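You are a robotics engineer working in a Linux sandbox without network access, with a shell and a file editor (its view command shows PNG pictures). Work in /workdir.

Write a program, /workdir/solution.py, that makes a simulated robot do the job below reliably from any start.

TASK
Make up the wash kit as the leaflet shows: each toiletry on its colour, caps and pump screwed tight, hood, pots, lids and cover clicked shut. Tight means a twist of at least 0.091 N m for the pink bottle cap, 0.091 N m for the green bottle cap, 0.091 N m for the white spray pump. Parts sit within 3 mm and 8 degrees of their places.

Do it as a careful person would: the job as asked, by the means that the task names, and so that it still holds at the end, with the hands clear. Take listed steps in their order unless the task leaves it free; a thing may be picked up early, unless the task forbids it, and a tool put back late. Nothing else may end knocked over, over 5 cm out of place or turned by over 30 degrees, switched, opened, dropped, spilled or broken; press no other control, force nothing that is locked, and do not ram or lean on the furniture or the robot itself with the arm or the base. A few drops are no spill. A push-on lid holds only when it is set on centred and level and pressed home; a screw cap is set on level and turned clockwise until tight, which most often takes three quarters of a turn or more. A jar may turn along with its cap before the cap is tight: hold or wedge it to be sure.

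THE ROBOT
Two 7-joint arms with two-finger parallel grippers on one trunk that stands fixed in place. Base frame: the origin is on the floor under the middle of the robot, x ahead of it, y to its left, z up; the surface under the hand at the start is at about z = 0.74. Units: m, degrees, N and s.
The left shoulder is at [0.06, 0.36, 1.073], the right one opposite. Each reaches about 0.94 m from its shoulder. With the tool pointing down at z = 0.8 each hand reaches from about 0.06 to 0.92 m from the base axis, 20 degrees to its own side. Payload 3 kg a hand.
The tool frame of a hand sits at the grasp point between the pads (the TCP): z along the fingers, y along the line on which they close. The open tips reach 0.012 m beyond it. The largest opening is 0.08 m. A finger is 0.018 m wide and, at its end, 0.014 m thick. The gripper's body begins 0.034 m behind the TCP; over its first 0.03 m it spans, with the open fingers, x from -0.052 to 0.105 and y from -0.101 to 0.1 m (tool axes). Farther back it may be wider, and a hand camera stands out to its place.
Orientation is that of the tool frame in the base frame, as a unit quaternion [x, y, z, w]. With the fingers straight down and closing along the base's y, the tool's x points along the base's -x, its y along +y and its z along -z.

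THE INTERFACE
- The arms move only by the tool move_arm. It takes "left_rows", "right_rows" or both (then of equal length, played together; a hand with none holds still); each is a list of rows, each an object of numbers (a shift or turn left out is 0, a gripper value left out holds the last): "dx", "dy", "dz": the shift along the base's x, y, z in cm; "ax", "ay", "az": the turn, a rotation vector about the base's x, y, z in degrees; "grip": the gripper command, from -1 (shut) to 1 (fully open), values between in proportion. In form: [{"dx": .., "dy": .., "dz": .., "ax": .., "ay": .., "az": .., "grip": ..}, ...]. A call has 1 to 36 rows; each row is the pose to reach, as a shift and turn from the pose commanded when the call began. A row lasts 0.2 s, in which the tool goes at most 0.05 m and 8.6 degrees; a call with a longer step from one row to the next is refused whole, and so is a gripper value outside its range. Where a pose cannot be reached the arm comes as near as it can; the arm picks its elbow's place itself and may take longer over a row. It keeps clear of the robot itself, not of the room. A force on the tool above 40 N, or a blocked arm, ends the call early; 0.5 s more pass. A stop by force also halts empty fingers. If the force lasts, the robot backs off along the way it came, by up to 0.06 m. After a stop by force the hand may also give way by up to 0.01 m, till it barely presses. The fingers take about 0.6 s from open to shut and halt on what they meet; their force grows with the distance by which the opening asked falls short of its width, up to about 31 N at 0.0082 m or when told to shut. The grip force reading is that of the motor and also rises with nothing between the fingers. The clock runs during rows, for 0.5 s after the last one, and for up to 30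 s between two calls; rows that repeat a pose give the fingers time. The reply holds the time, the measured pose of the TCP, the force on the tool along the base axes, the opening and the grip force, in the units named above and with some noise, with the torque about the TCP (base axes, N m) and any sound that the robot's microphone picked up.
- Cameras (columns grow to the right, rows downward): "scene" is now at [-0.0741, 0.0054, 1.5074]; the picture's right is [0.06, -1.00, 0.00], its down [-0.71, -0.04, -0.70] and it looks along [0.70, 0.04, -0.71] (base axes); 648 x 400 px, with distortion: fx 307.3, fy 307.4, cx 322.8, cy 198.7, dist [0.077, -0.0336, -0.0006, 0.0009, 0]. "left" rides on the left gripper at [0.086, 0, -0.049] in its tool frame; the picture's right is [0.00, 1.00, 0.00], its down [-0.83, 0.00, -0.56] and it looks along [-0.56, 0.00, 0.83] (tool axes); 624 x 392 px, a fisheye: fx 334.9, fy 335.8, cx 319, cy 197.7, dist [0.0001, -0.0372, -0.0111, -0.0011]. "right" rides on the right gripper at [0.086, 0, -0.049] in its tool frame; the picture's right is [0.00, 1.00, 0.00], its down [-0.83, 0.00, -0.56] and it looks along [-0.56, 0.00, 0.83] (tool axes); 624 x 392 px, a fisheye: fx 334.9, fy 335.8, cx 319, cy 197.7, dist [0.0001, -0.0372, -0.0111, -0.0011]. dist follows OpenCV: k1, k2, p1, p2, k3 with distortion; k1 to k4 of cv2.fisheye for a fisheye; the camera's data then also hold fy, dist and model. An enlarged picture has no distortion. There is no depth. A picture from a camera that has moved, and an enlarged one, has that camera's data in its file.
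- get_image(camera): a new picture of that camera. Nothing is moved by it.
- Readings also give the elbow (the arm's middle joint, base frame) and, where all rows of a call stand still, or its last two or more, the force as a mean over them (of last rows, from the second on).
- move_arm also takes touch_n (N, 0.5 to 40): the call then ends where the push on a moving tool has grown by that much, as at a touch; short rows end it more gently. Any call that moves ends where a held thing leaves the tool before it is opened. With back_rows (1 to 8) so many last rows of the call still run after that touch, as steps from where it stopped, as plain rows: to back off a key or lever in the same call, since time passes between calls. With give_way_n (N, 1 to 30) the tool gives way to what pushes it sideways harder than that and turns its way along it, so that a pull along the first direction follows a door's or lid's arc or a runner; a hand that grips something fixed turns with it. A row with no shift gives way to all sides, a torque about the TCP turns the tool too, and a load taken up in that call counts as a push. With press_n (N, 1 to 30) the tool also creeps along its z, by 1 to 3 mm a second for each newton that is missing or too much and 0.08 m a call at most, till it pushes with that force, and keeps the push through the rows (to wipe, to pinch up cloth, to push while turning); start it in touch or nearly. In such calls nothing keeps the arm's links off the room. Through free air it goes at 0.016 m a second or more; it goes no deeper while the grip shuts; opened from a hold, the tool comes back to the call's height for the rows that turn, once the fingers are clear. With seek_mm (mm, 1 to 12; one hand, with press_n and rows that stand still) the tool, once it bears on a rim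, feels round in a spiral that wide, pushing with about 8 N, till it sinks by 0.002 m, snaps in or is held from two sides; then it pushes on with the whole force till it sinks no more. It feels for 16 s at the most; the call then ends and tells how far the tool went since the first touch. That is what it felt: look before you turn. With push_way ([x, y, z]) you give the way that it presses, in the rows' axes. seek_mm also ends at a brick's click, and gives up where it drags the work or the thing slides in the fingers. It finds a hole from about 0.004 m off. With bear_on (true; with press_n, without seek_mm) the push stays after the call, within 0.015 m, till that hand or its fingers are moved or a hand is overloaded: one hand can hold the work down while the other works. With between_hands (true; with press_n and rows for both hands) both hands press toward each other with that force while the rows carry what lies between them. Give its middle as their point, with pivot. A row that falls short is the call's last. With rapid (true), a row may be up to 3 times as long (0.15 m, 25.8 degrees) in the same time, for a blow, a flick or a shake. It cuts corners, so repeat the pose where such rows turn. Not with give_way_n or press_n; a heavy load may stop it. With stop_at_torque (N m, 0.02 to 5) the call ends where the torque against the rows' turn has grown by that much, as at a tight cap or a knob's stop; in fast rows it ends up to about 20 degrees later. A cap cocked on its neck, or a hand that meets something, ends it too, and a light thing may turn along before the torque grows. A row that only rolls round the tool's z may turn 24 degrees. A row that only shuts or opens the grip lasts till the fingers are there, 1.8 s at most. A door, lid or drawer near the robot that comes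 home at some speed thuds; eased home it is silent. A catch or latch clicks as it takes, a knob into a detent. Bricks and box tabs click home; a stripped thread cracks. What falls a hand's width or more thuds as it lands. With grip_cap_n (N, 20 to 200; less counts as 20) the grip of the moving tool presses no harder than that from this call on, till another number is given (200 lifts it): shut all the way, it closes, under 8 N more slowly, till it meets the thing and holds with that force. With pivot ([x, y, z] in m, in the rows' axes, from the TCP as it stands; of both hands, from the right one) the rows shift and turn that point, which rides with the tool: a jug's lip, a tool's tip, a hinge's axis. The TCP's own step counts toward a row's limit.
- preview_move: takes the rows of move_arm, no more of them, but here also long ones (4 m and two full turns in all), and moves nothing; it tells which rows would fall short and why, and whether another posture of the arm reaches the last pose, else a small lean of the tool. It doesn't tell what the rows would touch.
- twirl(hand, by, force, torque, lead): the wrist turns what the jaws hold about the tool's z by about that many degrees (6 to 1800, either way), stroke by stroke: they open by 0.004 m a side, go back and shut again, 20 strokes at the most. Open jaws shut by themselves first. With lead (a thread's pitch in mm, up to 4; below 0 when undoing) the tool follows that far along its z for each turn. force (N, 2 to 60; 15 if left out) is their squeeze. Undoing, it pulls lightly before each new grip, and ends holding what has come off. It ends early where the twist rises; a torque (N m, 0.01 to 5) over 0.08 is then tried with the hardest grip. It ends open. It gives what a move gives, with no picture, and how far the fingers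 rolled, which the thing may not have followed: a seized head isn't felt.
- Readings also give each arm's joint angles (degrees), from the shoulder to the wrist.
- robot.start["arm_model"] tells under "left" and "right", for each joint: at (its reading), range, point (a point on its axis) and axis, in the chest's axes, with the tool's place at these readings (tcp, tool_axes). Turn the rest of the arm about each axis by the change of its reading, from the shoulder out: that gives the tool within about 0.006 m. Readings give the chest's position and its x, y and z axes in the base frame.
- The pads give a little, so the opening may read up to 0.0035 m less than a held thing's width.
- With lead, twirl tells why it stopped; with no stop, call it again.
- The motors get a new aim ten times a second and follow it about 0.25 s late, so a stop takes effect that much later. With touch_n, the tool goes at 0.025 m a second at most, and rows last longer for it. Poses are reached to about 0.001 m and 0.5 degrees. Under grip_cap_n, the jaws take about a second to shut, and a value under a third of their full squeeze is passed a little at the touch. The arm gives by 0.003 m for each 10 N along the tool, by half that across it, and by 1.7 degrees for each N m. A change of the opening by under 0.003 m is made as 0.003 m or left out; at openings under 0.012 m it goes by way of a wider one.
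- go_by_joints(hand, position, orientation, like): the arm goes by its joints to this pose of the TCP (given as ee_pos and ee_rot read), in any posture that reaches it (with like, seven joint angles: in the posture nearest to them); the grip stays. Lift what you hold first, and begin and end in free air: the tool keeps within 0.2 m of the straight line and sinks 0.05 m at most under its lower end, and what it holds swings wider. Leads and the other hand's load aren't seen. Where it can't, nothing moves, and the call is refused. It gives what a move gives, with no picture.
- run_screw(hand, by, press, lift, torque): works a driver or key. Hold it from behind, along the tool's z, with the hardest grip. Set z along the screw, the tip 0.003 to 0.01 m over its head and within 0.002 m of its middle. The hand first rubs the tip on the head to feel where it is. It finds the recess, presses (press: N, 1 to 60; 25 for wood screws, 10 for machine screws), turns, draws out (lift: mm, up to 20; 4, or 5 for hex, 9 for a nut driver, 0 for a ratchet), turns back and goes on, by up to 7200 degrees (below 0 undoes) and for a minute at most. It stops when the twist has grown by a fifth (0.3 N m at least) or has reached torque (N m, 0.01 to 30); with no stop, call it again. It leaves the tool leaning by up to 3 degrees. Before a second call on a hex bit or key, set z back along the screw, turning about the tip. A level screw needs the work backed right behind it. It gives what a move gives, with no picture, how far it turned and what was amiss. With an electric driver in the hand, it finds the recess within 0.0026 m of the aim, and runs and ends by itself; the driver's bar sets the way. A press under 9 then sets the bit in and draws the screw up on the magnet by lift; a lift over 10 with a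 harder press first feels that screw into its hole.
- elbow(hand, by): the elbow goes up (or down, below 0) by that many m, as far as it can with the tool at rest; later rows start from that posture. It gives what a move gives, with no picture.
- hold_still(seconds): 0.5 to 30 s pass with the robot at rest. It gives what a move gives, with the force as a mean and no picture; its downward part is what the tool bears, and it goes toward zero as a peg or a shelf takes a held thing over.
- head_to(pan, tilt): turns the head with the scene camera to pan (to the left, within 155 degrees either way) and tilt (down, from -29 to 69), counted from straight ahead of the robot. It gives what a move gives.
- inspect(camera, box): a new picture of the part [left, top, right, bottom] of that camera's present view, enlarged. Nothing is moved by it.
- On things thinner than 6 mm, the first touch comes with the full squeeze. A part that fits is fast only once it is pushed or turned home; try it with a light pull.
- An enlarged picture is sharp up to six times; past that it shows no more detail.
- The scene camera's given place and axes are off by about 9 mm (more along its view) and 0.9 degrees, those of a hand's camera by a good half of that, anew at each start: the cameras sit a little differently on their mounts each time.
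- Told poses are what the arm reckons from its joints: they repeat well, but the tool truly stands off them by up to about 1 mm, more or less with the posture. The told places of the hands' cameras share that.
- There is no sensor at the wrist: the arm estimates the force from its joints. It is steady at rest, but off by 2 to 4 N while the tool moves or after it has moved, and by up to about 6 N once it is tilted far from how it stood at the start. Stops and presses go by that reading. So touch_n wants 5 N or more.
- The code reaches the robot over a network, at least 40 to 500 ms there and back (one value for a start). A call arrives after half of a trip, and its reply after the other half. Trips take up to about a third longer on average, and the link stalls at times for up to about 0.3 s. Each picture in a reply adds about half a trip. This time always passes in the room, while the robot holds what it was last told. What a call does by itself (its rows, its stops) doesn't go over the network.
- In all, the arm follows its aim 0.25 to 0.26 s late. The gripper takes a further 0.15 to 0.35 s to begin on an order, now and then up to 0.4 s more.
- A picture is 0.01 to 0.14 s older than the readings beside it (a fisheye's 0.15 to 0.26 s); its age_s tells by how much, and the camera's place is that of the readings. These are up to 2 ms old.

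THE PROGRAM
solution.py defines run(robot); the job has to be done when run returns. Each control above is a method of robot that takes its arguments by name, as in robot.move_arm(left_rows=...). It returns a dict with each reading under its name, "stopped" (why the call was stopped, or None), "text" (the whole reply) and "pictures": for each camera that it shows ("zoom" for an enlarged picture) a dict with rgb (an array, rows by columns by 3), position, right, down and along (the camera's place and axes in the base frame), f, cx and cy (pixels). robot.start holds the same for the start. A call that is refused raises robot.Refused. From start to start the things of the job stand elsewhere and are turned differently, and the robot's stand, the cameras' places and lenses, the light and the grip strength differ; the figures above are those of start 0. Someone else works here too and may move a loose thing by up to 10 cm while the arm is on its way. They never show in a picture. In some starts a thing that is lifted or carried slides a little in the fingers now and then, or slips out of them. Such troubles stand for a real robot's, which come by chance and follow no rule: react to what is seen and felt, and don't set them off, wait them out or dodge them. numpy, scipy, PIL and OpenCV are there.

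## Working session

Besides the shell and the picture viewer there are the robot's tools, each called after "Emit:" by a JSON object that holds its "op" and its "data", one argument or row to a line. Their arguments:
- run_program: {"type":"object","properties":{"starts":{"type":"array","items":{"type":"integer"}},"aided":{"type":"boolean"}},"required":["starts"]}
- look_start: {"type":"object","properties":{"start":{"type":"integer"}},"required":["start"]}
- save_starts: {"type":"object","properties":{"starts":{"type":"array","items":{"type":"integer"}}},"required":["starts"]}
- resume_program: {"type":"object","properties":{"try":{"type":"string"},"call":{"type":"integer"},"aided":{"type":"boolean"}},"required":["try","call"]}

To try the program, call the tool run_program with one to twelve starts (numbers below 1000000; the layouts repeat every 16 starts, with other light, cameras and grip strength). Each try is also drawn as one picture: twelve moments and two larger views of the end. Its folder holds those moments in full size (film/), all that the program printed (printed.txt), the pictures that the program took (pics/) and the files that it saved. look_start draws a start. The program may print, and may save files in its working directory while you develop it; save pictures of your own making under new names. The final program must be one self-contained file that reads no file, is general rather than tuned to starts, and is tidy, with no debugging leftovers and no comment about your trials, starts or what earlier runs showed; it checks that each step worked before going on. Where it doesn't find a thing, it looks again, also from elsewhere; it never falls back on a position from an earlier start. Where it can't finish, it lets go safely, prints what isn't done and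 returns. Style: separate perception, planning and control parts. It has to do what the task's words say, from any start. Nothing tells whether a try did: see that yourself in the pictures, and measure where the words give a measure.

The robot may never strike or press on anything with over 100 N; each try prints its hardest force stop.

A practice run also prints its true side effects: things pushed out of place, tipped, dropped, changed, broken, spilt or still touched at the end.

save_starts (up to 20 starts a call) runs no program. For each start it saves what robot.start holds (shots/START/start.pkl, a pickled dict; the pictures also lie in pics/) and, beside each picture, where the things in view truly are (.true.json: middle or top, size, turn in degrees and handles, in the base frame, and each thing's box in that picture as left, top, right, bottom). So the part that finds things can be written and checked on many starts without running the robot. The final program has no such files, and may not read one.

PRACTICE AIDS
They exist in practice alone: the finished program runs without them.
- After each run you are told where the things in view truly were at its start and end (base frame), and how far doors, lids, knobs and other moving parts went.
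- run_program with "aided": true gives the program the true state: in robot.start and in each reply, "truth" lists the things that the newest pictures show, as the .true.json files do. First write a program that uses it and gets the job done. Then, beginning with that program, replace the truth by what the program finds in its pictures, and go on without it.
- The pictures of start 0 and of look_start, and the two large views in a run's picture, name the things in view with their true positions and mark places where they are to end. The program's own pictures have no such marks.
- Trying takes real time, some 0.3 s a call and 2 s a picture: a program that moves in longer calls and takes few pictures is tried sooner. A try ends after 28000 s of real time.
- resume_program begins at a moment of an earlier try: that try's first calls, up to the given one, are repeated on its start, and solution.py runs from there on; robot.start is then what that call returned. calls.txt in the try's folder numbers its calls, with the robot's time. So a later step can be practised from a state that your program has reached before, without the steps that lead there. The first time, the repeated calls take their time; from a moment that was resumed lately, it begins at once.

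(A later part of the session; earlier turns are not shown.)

```bash
cd /workdir; ls runs | tail -30; wc -l src/*.py
```

```text
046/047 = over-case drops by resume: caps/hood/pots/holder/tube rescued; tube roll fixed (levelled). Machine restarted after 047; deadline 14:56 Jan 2
049: soap/ppot/lids over-case drops all rescued (seated hypothesis). 050 = OVER harness steps<=5 on 69-72
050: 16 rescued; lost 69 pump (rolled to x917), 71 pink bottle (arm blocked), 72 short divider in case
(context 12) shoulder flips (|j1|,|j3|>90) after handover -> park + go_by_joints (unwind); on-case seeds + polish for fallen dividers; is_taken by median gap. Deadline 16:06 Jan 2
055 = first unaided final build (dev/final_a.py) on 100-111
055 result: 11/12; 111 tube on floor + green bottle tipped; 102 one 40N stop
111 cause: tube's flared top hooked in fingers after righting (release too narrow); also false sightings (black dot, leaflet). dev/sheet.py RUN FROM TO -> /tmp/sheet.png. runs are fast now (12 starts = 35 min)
045_start68
046_start67
047_start66
048_start66
049_start66
050_start69
050_start70
050_start71
050_start72
050_start73
051_start71
052_start71
053_start71
054_start72
055_start100
055_start101
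055_start102
055_start103
055_start104
055_start105
055_start106
055_start107
055_start108
055_start109
055_start110
055_start111
056_start102
056_start104
056_start110
056_start111
   110 src/0_head.py
   228 src/1_parts.py
   471 src/2_perception.py
   714 src/3_planning.py
   813 src/4_control.py
   279 src/5_job.py
  2615 total
```

```bash
cd /workdir; ls runs/056_start111 | head -50; cat runs/056_start111/log.txt | cut -c1-200 | tail -80
```

```text
calls.txt
ck01.pkl
ck02.pkl
ck03.pkl
ck04.pkl
ck05.pkl
film
film.png
fit0056.jpg
fit0066.jpg
fit0075.jpg
fit0077.jpg
fit0080.jpg
fit0084.jpg
fit0086.jpg
fit0091.jpg
fit0094.jpg
fit0101.jpg
fit0103.jpg
fit0105.jpg
fit0107.jpg
fit0109.jpg
fit0111c.jpg
fit0113.jpg
fit0116.jpg
fit0120.jpg
fit0122.jpg
fit0123c.jpg
fit0168.jpg
fit0170c.jpg
fit0172.jpg
fit0175.jpg
fit0179.jpg
fit0181.jpg
fit0182c.jpg
fit0187c.jpg
fit0193.jpg
fit0195.jpg
fit0197c.jpg
fit0199.jpg
fit0202.jpg
fit0206.jpg
fit0208.jpg
fit0209c.jpg
fit0215c.jpg
fit0221.jpg
fit0223.jpg
fit0226.jpg
fit0233.jpg
fit0235c.jpg
#493   saw pink bottle (724.7 60.0 744.2 y-96.7) 0.94 moved [-0.1 -0.2 0.2] 0.00 ERR [1.7 -1.0] -1
#495   saw first nozzle (734.4 -33.1 748.0 y90.5) 0.52 moved [0.2 0.2 -0.0] -0.00 ERR [46.4 225.9] 
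#497   saw first nozzle (734.7 -33.2 748.0 y90.5) 0.53 moved [0.5 0.1 -0.0] 0.00 ERR [46.7 225.8] 
#499   saw first nozzle (738.5 -40.8 748.0 y90.5) 0.31 moved [4.3 -7.6 0.0] 0.00 ERR [50.5 218.2] 
#499 TROUBLE the first nozzle is not where it was | w0.0 f[-2.1 -0.2 -1.2] 
#501   search first nozzle
#501     option 0.65 0.65 (634.7 9.5 740.0 y90.5) 0.00 ['stand']
#501   identified stand (634.7 9.5 740.0 y90.5) 0.65 None
#507   examine first nozzle
#507   examine first nozzle
#507   examine first nozzle
#507     seated 0.00 (724.7 60.0 811.9 y-96.7)
#507   kept first nozzle 0.42 (635.0 -60.3 747.6 y90.5) 0.00
#509   search first nozzle
#509     seated 0.08 (725.2 59.6 811.8 y-96.7)
#509     option 0.85 0.85 (1015.1 -26.7 740.0 y-90.0) 0.00 [None]
#509     option 0.69 0.69 (634.7 9.5 740.0 y90.5) 0.00 ['stand']
#509   identified first nozzle (1015.1 -26.7 740.0 y-90.0) 0.85 None ERR [327.1 232.3] 
#509 TROUBLE there is no place to look from | w0.0 f[-1.6 2.0 0.2] 
#511   look over
#511     still first nozzle 0.84
#511     still pink cap 0.82
#511     still soap lid 0.87
#513   saw pink bottle (725.0 60.0 744.3 y-96.7) 0.90 moved [0.3 0.0 0.3] 0.00 ERR [2.0 -1.0] -1
#513 TROUBLE there is no place to look from | w0.0 f[-0.8 1.4 -0.7] 
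#515   look over
#515     still first nozzle 0.77
#515     still pink cap 0.82
#515     still soap lid 0.87
#517   saw pink bottle (724.8 59.8 744.1 y-96.7) 0.93 moved [-0.2 -0.2 0.1] 0.00 ERR [1.8 -1.2] -1
#517 TROUBLE there is no place to look from | w0.0 f[-1.7 1.4 -0.3] 
#519   look over
#519     still first nozzle 0.80
#519     still pink cap 0.80
#519     still soap lid 0.87
#521   saw pink bottle (724.1 60.5 743.9 y-96.7) 0.94 moved [-0.7 0.7 -0.0] -0.00 ERR [1.1 -0.5] -1
#521 TROUBLE there is no place to look from | w0.0 f[-2.0 1.4 0.0] 
#523   look over
#523     still first nozzle 0.81
#523     still pink cap 0.77
#523     still soap lid 0.87
#525   saw pink bottle (724.8 60.1 744.1 y-96.7) 0.70 moved [0.7 -0.4 0.1] -0.00 ERR [1.8 -0.9] -1
#525 TROUBLE there is no place to look from | w0.0 f[-1.0 1.6 -0.2] 
#527   look over
#527     still first nozzle 0.80
#527     still pink cap 0.80
#527     still soap lid 0.87
#529   saw pink bottle (724.5 60.1 744.2 y-96.7) 0.94 moved [-0.4 0.1 0.2] 0.00 ERR [1.5 -0.9] -1
#529 TROUBLE there is no place to look from | w0.0 f[-0.6 1.2 1.3] 
#531   look over
#531     still first nozzle 0.76
#531     still pink cap 0.78
#531     still soap lid 0.87
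#533   saw pink bottle (724.6 60.3 744.2 y-96.7) 0.91 moved [0.2 0.2 0.2] 0.00 ERR [1.6 -0.7] -1
#533 TROUBLE there is no place to look from | w0.0 f[-1.8 1.6 0.0] 
Traceback (most recent call last):
  File "solution.py", line 2706, in run
    try: step(*arguments)
         ~~~~^^^^^^^^^^^^
  File "solution.py", line 2586, in pack_all
    self.persist(self.pack, name)
    ~~~~~~~~~~~~^^^^^^^^^^^^^^^^^
  File "solution.py", line 2360, in persist
    raise last
  File "solution.py", line 2356, in persist
    return action(*arguments)
  File "solution.py", line 2565, in pack
    self.mount(name)
    ~~~~~~~~~~^^^^^^
  File "solution.py", line 2487, in mount
    view = self.lookout.measure(arm, name)
  File "solution.py", line 1961, in measure
    view = self.view_of(arm, names, swing)
  File "solution.py", line 1939, in view_of
    self.crew.travel(arm, plan_look(arm.reach, self.crew.obstacles(arm), whole, heading, slant, span, screens, corners[0]))
                          ~~~~~~~~~^^^^^^^^^^^^^^^^^^^^^^^^^^^^^^^^^^^^^^^^^^^^^^^^^^^^^^^^^^^^^^^^^^^^^^^^^^^^^^^^^^^^^^^
  File "solution.py", line 1001, in plan_look
    raise Trouble("there is no place to look from")
<run_path>.Trouble: there is no place to look from
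```

```bash
cd /workdir; grep -n "" runs/056_start111/log.txt | cut -c1-170 | sed -n '/== step.*5\|== step/p' ; grep -n "nozzle\|stand" runs/056_start111/log.txt | cut -c1-190 | head -50
```

```text
45:== step 0 done; resume ck01 at call 63; t 149 cpu 30
81:== step 1 done; resume ck02 at call 99; t 202 cpu 6
195:== step 2 done; resume ck03 at call 193; t 394 cpu 27
268:== step 3 done; resume ck04 at call 258; t 517 cpu 15
340:== step 4 done; resume ck05 at call 326; t 624 cpu 7
36:#56   search stand
37:#56     option 0.65 0.65 (735.0 35.4 739.3 y90.5) 0.00 ['stand']
38:#56   identified stand (735.0 35.4 739.3 y90.5) 0.65 None
344:#333   saw first nozzle (734.5 -33.4 748.0 y90.5) 0.59 moved [-1.2 -0.7 -0.0] 0.00 ERR [46.5 225.6] 
345:#333 TROUBLE there is no way to take the first nozzle | w0.0 f[-1.5 0.4 1.4] 
349:#339   saw first nozzle (734.5 -33.6 748.0 y90.5) 0.57 moved [-0.0 -0.3 -0.0] 0.00 ERR [46.5 225.4] 
350:#339 TROUBLE there is no way to take the first nozzle | w0.0 f[-1.1 0.9 -0.5] 
354:#345   saw first nozzle (734.1 -33.7 748.0 y90.5) 0.57 moved [-0.4 -0.0 0.0] -0.00 ERR [46.1 225.3] 
355:#345 TROUBLE there is no way to take the first nozzle | w0.0 f[-1.1 0.9 0.5] 
359:#351   saw first nozzle (734.4 -34.1 748.0 y90.5) 0.54 moved [0.3 -0.5 -0.0] 0.00 ERR [46.4 224.9] 
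360:#353   saw first nozzle (734.5 -32.9 748.0 y90.5) 0.58 moved [0.4 0.8 0.0] -0.00 ERR [46.5 226.1] 
361:#353 TROUBLE there is no way to take the first nozzle | w0.0 f[-2.2 0.1 -0.5] 
365:#359   saw first nozzle (734.4 -33.0 748.0 y90.5) 0.60 moved [-0.1 -0.2 -0.0] 0.00 ERR [46.4 226.0] 
366:#359 TROUBLE there is no way to take the first nozzle | w0.0 f[-1.3 1.1 1.3] 
370:#365   saw first nozzle (734.7 -33.0 748.0 y90.5) 0.55 moved [0.2 0.0 0.0] -0.00 ERR [46.7 226.0] 
371:#367   saw first nozzle (734.5 -34.0 748.0 y90.5) 0.56 moved [0.1 -1.0 -0.0] 0.00 ERR [46.5 225.0] 
372:#367 TROUBLE there is no way to take the first nozzle | w0.0 f[-1.7 1.8 0.5] 
376:#373   saw first nozzle (734.6 -34.8 748.0 y90.5) 0.53 moved [0.1 -0.8 0.0] -0.00 ERR [46.6 224.2] 
377:#375   saw first nozzle (734.4 -33.8 748.0 y90.5) 0.58 moved [-0.1 0.2 0.0] -0.00 ERR [46.4 225.2] 
378:#375 TROUBLE there is no way to take the first nozzle | w0.0 f[-1.3 0.8 0.2] 
382:#381   saw first nozzle (734.2 -33.3 748.0 y90.5) 0.56 moved [-0.3 0.5 -0.0] -0.00 ERR [46.2 225.7] 
383:#381 TROUBLE there is no way to take the first nozzle | w0.0 f[-0.6 1.9 0.5] 
386:#388   saw second nozzle (738.7 19.2 747.0 y90.5) 0.58 moved [-2.3 -1.8 -0.0] 0.00 ERR [50.7 278.2] 
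387:#388 TROUBLE there is no way to take the second nozzle | w27.0 f[2.3 -2.3 0.8] 
390:#394   saw second nozzle (737.9 19.2 747.0 y90.5) 0.88 moved [-0.8 0.0 -0.0] 0.00 ERR [49.9 278.2] 
391:#394 TROUBLE there is no way to take the second nozzle | w27.0 f[0.3 -1.9 -0.8] 
394:#400   saw second nozzle (741.9 23.1 747.0 y90.5) 0.51 moved [4.0 3.9 -0.0] 0.00 ERR [53.9 282.1] 
395:#402   saw second nozzle (738.2 21.4 747.0 y90.5) 0.72 moved [0.3 2.2 -0.0] 0.00 ERR [50.2 280.4] 
396:#402 TROUBLE there is no way to take the second nozzle | w27.0 f[1.5 -2.8 -0.1] 
399:#408   saw second nozzle (738.1 23.7 747.0 y90.5) 0.42 moved [-0.1 2.3 0.0] 0.00 ERR [50.1 282.7] 
400:#410   saw second nozzle (738.5 21.2 747.0 y90.5) 0.62 moved [0.4 -0.2 0.0] -0.00 ERR [50.5 280.2] 
401:#410 TROUBLE there is no way to take the second nozzle | w27.0 f[2.0 -1.5 -0.1] 
405:#416   saw second nozzle (738.4 24.0 747.0 y90.5) 0.55 moved [-0.1 2.7 0.0] 0.00 ERR [50.4 283.0] 
407:#418   saw second nozzle (738.7 23.6 747.0 y90.5) 0.52 moved [0.1 2.4 0.0] 0.00 ERR [50.7 282.6] 
408:#420   saw second nozzle (738.4 24.3 747.0 y90.5) 0.48 moved [-0.1 3.1 0.0] 0.00 ERR [50.4 283.3] 
409:#420 TROUBLE the second nozzle is not where it was | w27.0 f[2.0 -0.8 -0.6] 
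410:#422   search second nozzle
412:#422   identified second nozzle (939.6 -186.2 739.0 y-90.0) 0.66 None ERR [251.6 72.8] 
415:#429   examine second nozzle
416:#429   examine second nozzle
417:#429   examine second nozzle
422:#433   search second nozzle
428:#433   identified second nozzle (951.0 -143.2 754.5 y-157.3) 0.76 fallen ERR [261.5 119.6] 
430:#440   examine second nozzle
431:#440   examine second nozzle
432:#440   examine second nozzle
435:#443   search second nozzle
441:#443   identified second nozzle (677.1 -33.4 743.3 y167.3) 0.66 fallen ERR [-9.3 232.7] 
442:#450   examine second nozzle
443:#450   examine second nozzle
```

```bash
cd /workdir; cat src/0_head.py src/1_parts.py
```

```text
"""Makes up the travel wash kit in the leaflet's order, with two arms and their hand cameras.

Lengths are in mm, angles in degrees; a pose is a 4 x 4 matrix in the base frame.
The parts: geometry, the kit's shapes, perception, planning, control, and the job itself.
"""
import itertools
from contextlib import suppress
from dataclasses import dataclass, replace

import cv2
import numpy as np
from scipy.ndimage import gaussian_filter1d, maximum_filter1d, uniform_filter1d
from scipy.optimize import least_squares
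from scipy.spatial.transform import Rotation


class Trouble(Exception):
    """A step did not work out."""


class Missing(Trouble):
    """A thing is not where it was."""

    def __init__(self, name):
        super().__init__(f"the {name} is not where it was")
        self.name = name


class Blocked(Trouble):
    """A hand cannot move a thing, unless some loose parts keep off the room that it needs."""

    def __init__(self, name, parts=(), room=()):
        super().__init__(f"there is no way to take the {name}")
        self.name, self.parts, self.room = name, parts, room


# ======================================================================================
# Geometry
# ======================================================================================

def turn(axes, angles):
    return Rotation.from_euler(axes, angles, degrees=True).as_matrix()


def make_pose(place=(0, 0, 0), rotation=np.eye(3)):
    pose = np.eye(4)
    pose[:3, :3], pose[:3, 3] = rotation, place
    return pose


def upright(x=0.0, y=0.0, z=0.0, yaw=0.0):
    return make_pose((x, y, z), turn("z", yaw))


def twist(vector):
    """The pose that shifts by vector[:3] and turns by the rotation vector vector[3:]."""
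    return make_pose(vector[:3], Rotation.from_rotvec(vector[3:6], degrees=True).as_matrix())


def apply(pose, points):
    return np.asarray(points, float) @ pose[:3, :3].T + pose[:3, 3]


def inverse(pose):
    return make_pose(-pose[:3, 3] @ pose[:3, :3], pose[:3, :3].T)


def raised(pose, height):
    return upright(z=height) @ pose


def yaw_of(pose):
    return np.degrees(np.arctan2(pose[1, 0] - pose[0, 1], pose[0, 0] + pose[1, 1]))


def bearing_of(pose):
    return np.degrees(np.arctan2(pose[1, 3], pose[0, 3]))


def righted(pose, height=0.0):
    """A pose set upright about the point at a height on its axis."""
    return upright(*apply(pose, (0, 0, height)), yaw_of(pose)) @ upright(z=-height)


def tilt_of(pose):
    return np.degrees(np.arccos(np.clip(pose[2, 2], -1, 1)))


def wrap(angle, period=360):
    return (angle + period / 2) % period - period / 2


def distance(a, b):
    return np.linalg.norm(a[:3, 3] - b[:3, 3])


def offset(a, b):
    """How far apart two poses are, seen from above."""
    return np.linalg.norm(a[:2, 3] - b[:2, 3])


def turn_between(a, b):
    """The rotation vector, in base axes, that takes pose a to pose b."""
    return Rotation.from_matrix(b[:3, :3] @ a[:3, :3].T).as_rotvec(degrees=True)


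def ramp(value, zero, one):
    return np.clip((value - zero) / (one - zero), 0, 1)


# ======================================================================================
# The kit: each shape stands on its own z = 0, turned as in the case (x along the rows)
# ======================================================================================

NOMINAL_TABLE = 740.0
FLOOR, RIM, LEDGE = 4.0, 24.0, 13.4
DOT_RADIUS = 14.95
CELLS = {"pink": (-54, 27), "green": (0, 27), "blue": (54, 27),
         "orange": (-54, -27), "yellow": (0, -27), "black": (54, -27)}
SQUARE = 5


def ring(z, a, b=None, power=2, centre=(0, 0)):
    """A level outline: an ellipse, or with a higher power a rounded square."""
    angle = np.linspace(0, 2 * np.pi, 48, endpoint=False)
    c, s = np.cos(angle), np.sin(angle)
    size = (abs(c) ** power + abs(s) ** power) ** (-1 / power)
    return np.c_[centre[0] + a * size * c, centre[1] + (b or a) * size * s, np.full(48, z)]


def rectangle(z, a, b, centre=(0, 0)):
    return np.array([(centre[0] + i * a, centre[1] + j * b, z) for i, j in ((1, 1), (-1, 1), (-1, -1), (1, -1))], float)


def lathe(*profile, power=2):
    """A convex piece from (z, half width[, half depth]) steps."""
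    return np.array([ring(*step, power=power) for step in profile])


def block(z0, z1, a, b, centre=(0, 0)):
    return np.array([rectangle(z0, a, b, centre), rectangle(z1, a, b, centre)])


def bevelled(z0, z1, a, b, bevel):
    return np.array([rectangle(z, a - less, b - less) for z, less in ((z0, bevel), (z0 + bevel, 0), (z1 - bevel, 0), (z1, bevel))])


def frame_bars(z0, z1, a, b, thickness):
    h = thickness / 2
    return ([block(z0, z1, a, h, (0, s * (b - h))) for s in (1, -1)]
            + [block(z0, z1, h, b, (s * (a - h), 0)) for s in (1, -1)])


def resample(loop, step):
    """Points at even steps round a closed line."""
    closed = np.vstack([loop, loop[:1]])
    run = np.r_[0, np.cumsum(np.linalg.norm(np.diff(closed, axis=0), axis=1))]
    at = np.linspace(0, run[-1], max(4, int(np.ceil(run[-1] / step))), endpoint=False)
    return np.stack([np.interp(at, run, closed[:, k]) for k in range(3)], axis=1)


def surface(pieces, step):
    """Points on the sides and tops of convex pieces."""
    loops = []
    for piece in pieces:
        rings = list(piece) + [0 * piece[-1] + piece[-1].mean(axis=0)]
        for low, high in zip(rings, rings[1:]):
            count = int(np.ceil(np.linalg.norm(high - low, axis=1).min() / step)) or 1
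            loops += [low + (high - low) * k / count for k in range(count)]
    return np.vstack([resample(loop, step) for loop in loops])


class Shape:
    """pieces: convex pieces that show in the colour; frames: pieces of which a dark border shows;
    rims: (loop, what is inside it), seen from where it runs anticlockwise; others: pieces that only take up room;
    period: the turn after which its outline is the same (0: round); faced: it has a front all the same."""

    def __init__(self, colour, period, pieces, rims=(), others=(), frames=(), step=3.5, faced=False):
        self.colour, self.period = colour, period
        self.pieces, self.rims, self.frames, self.others = list(pieces), list(rims), list(frames), list(others)
        self.symmetry = 360 if faced else period
        self.points = surface(self.pieces + self.others, step)
        corners = np.vstack([p.reshape(-1, 3) for p in self.pieces] + [loop for loop, _ in self.rims])
        self.corners = np.vstack([corners] + [p.reshape(-1, 3) for p in self.frames])
        self.middle = (corners.min(axis=0) + corners.max(axis=0)) / 2
        self.radius = np.linalg.norm(corners - self.middle, axis=1).max()
        self.height = self.points[:, 2].max()
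        self.box = np.c_[self.points.min(axis=0), self.points.max(axis=0)].reshape(1, 6)


def hollow_foot(radius, power=2):
    return ring(0, radius, power=power)[::-1], "hollow"


def bottle_shape(colour):
    return Shape(colour, 0, [lathe((0, 20), (56.5, 20), (62.5, 10)), lathe((62.5, 10), (73.9, 10), (74.7, 9.2))],
                 [(ring(74.7, 6.9), "hollow")], faced=True)


def pot_shape(colour):
    return Shape(colour, 0, [lathe((0, 21.4), (20.3, 21.6)), lathe((20.3, 18.2), (25.4, 18.2), (26.2, 17.2))],
                 [(ring(26.2, 15.3), "hollow"), hollow_foot(18.4)])


def cap_shape(colour, radius, height, bevel, bore):
    return Shape(colour, 0, [lathe((0, radius), (height - bevel, radius), (height, radius - bevel))], [hollow_foot(bore)])


def divider_shape(half_length):
    return Shape("navy", 180, [bevelled(0, 19.1, half_length, 1.6, 0.8)])


CASE = Shape("grey", 360, [],
             [(ring(FLOOR, DOT_RADIUS, centre=cell), colour) for colour, cell in CELLS.items()]
             + [(rectangle(RIM - 0.2, 79.1, 52.05), "hollow")],
             frame_bars(0, RIM, 82, 55, 3) + frame_bars(11, LEDGE, 85.7, 58.6, 3.6))
DIVIDERS = LONG_DIVIDER, SHORT_DIVIDER = divider_shape(78.5), divider_shape(51.5)
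NOTCHES = {LONG_DIVIDER: ((-27, 0, 14.8), (27, 0, 14.8)), SHORT_DIVIDER: ((0, 0, 4.3),)}
NOZZLE = Shape("white", 0, [lathe((8.0, 10), (9.7, 10)), lathe((9.7, 4.6), (16.1, 2.9))],
               [(ring(16.2, 1.2), "hollow")], [lathe((0, 6.9), (8, 6.9))], step=2.5)
PUMP = Shape("white", 0, [lathe((53.5, 13.6), (68.4, 13.7)), lathe((68.4, 9), (73.7, 9)), lathe((73.7, 6.5), (86.2, 6.5))],
             others=[lathe((0, 2), (53.5, 2))])
HOLDER = Shape("yellow", 90, [lathe((0, 22.8), (8.3, 23), power=SQUARE),
                              lathe((8.3, 20.3), (14.8, 20.3), (15.5, 19.5), power=SQUARE)],
               [(ring(15.4, 17.4, power=SQUARE), "hollow")])
SOAP = Shape("soap", 90, [lathe((0, 13.4), (3, 16.4), (18.1, 16.4), (21.1, 13.4), power=SQUARE)])
SOAP_LID = Shape("yellow", 90, [lathe((0, 23.1), (19.3, 23.2), (20.9, 21.6), power=SQUARE)], [hollow_foot(20.4, SQUARE)])
TUBE = Shape("black", 180, [lathe((37.3, 12.7, 11.2), (52, 14.2, 9.4)), lathe((52, 14.2, 9.4), (68, 16.2, 5.1)),
                            lathe((68, 16.2, 5.1), (82.7, 19, 0.6))],
             others=[lathe((0, 16.5), (15, 14.5), (17, 13), (37, 13)), block(83, 89, 19, 1)], faced=True)
COVER = Shape("navy", 180, [bevelled(96.7, 114.2, 29.4, 7, 1.4)], others=[block(0, 98.3, 85.8, 58.9)],
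              frames=[block(0, 7.9, 85.8, 58.9)], step=6)
RACK = Shape("wood", 360, [block(0, 8, 96, 58)], others=[block(8, 14.5, 4, 6.5, (x, y)) for x in (-40, 40) for y in (-40, 0, 40)], step=5)
STAND = Shape("wood", 360, [block(0, 8, 96, 26)], others=[lathe((8, 10), (65, 10)) + (67, 0, 0)], step=5)
LEAFLET_SLOPE = np.array([130.0, 0.0, 268.0])

SHAPES = {
    "long divider": LONG_DIVIDER, "first short divider": SHORT_DIVIDER, "second short divider": SHORT_DIVIDER,
    "pink bottle": bottle_shape("pink"), "green bottle": bottle_shape("green"), "blue bottle": bottle_shape("blue"),
    "first nozzle": NOZZLE, "second nozzle": NOZZLE, "pump": PUMP,
    "pink cap": cap_shape("pink", 13.7, 22.9, 1, 10.5), "green cap": cap_shape("green", 13.7, 22.9, 1, 10.5),
    "hood": cap_shape("blue", 11.8, 22.7, 0.8, 9.3),
    "orange pot": pot_shape("orange"), "soap holder": HOLDER, "tube": TUBE,
    "soap": SOAP, "purple pot": pot_shape("purple"),
    "soap lid": SOAP_LID, "pot lid": cap_shape("purple", 21.7, 12.3, 1.7, 18.4), "cover": COVER,
    "case": CASE, "rack": RACK, "stand": STAND,
}
IN_CELLS = {"pink": "pink bottle", "green": "green bottle", "blue": "blue bottle",
            "orange": "orange pot", "yellow": "soap holder", "black": "tube"}
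BOARDS = {  # where the parts that come on a board sit on it
    "rack": {"long divider": upright(0, 40, 8), "first short divider": upright(0, 0, 8), "second short divider": upright(0, -40, 8)},
    "stand": {"first nozzle": upright(-69.3, 0, 8), "second nozzle": upright(-11.2, 0, 8), "pump": upright(67, 0, 12)},
}


@dataclass
class Fitting:
    """How a part goes onto its base. entry: how far above its seat it has to be in line; rest: how far above
    it it lies before it is fastened; handle: the part by which it can be lifted afterwards, with all under it;
    mark: the part that shows the seat better than the base does."""
    base: str
    seat: np.ndarray
    entry: float
    fastening: str = None
    rest: float = 0.0
    handle: str = None
    mark: str = None


def in_slots(x, yaw):
    return Fitting("case", upright(x, 0, FLOOR, yaw), RIM - FLOOR, rest=4)


def in_cell(colour, handle=None):
    return Fitting("case", upright(*CELLS[colour], FLOOR), RIM - FLOOR, handle=handle)


FITTINGS = {
    "long divider": in_slots(0, 0), "first short divider": in_slots(-27, 90), "second short divider": in_slots(27, 90),
    "pink bottle": in_cell("pink"), "green bottle": in_cell("green"), "blue bottle": in_cell("blue"),
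    "first nozzle": Fitting("pink bottle", upright(z=66.7), 8, "push", 1),
    "second nozzle": Fitting("green bottle", upright(z=66.7), 8, "push", 1),
    "pump": Fitting("blue bottle", upright(z=9.5), 66, "screw", 5, "pump"),
    "pink cap": Fitting("pink bottle", upright(z=63), 20, "screw", 5.5, "pink cap", "first nozzle"),
    "green cap": Fitting("green bottle", upright(z=63), 20, "screw", 5.5, "green cap", "second nozzle"),
    "hood": Fitting("pump", upright(z=68.4), 18, "click", 1, "hood"),
    "soap holder": in_cell("yellow"), "orange pot": in_cell("orange"), "tube": in_cell("black", "tube"),
    "soap": Fitting("soap holder", upright(z=2), 14, mark="case"),
    "purple pot": Fitting("orange pot", upright(z=20.3), 6, "press", 1, "purple pot"),
    "soap lid": Fitting("soap holder", upright(z=8.3), 15, "press", 7, mark="case"),
    "pot lid": Fitting("purple pot", upright(z=20.3), 6, "press", 1, "purple pot"),
    "cover": Fitting("case", upright(z=LEDGE), 92, "click", 1.3),
}


LEAFLET = (("long divider",), ("first short divider", "second short divider"), ("pink bottle", "green bottle", "blue bottle"),
           ("first nozzle", "second nozzle", "pump"), ("pink cap", "green cap", "hood"), ("soap holder", "orange pot", "tube"),
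           ("soap", "purple pot"), ("soap lid", "pot lid"), ("cover",))


@dataclass
class Fall:
    """How a part may lie after a fall. tilts: about its x, the one on its side first; waists: (height, width) at
    which the fingers can take it then; steady: the tilt from which it drops back onto its foot; drop: how far it may;
    narrowest: the least width to which it may be pinched."""
    tilts: tuple
    waists: tuple = ()
    steady: float = 0.0
    drop: float = 4.0
    narrowest: float = 6.0


FALLS = {
    **{shape: Fall((90,)) for shape in DIVIDERS},
    **{SHAPES[f"{colour} bottle"]: Fall((90,), ((46, 40),), 10) for colour in ("pink", "green", "blue")},
    **{SHAPES[f"{colour} cap"]: Fall((90, 180), ((12, 27.4),), 24) for colour in ("pink", "green")},
    **{SHAPES[f"{colour} pot"]: Fall((90, 180), ((12, 43),), 24, narrowest=42) for colour in ("orange", "purple")},
    SHAPES["hood"]: Fall((90, 180), ((12, 23.6),), 22),
    SHAPES["pot lid"]: Fall((90, 180), ((8, 43.4), (3, 43.4)), 30),
    NOZZLE: Fall((64, 139), ((8.9, 20),), 16),
    PUMP: Fall((90, 112), ((61, 27.4),), drop=20),
    HOLDER: Fall((90, 180), ((6, 46), (2, 46)), 30),
    SOAP: Fall((90,), ((11, 32.8),), 28),
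    SOAP_LID: Fall((90, 180), ((11, 46.3),), 30),
    TUBE: Fall((98,), ((54, 28.8), (28, 26)), 6),
    COVER: Fall(()),
}


def uncovered(shape):
    """A shape with all that shows of it when it does not stand in anything."""
    return Shape("white", 0, shape.pieces + shape.others, shape.rims) if shape.colour == "white" else shape


def resting(shape, rotation):
    """The pose in which a shape, so turned, lies on z = 0 with its middle over the origin."""
    return make_pose(-np.r_[(rotation @ shape.middle)[:2], (shape.points @ rotation[2]).min()], rotation)
```

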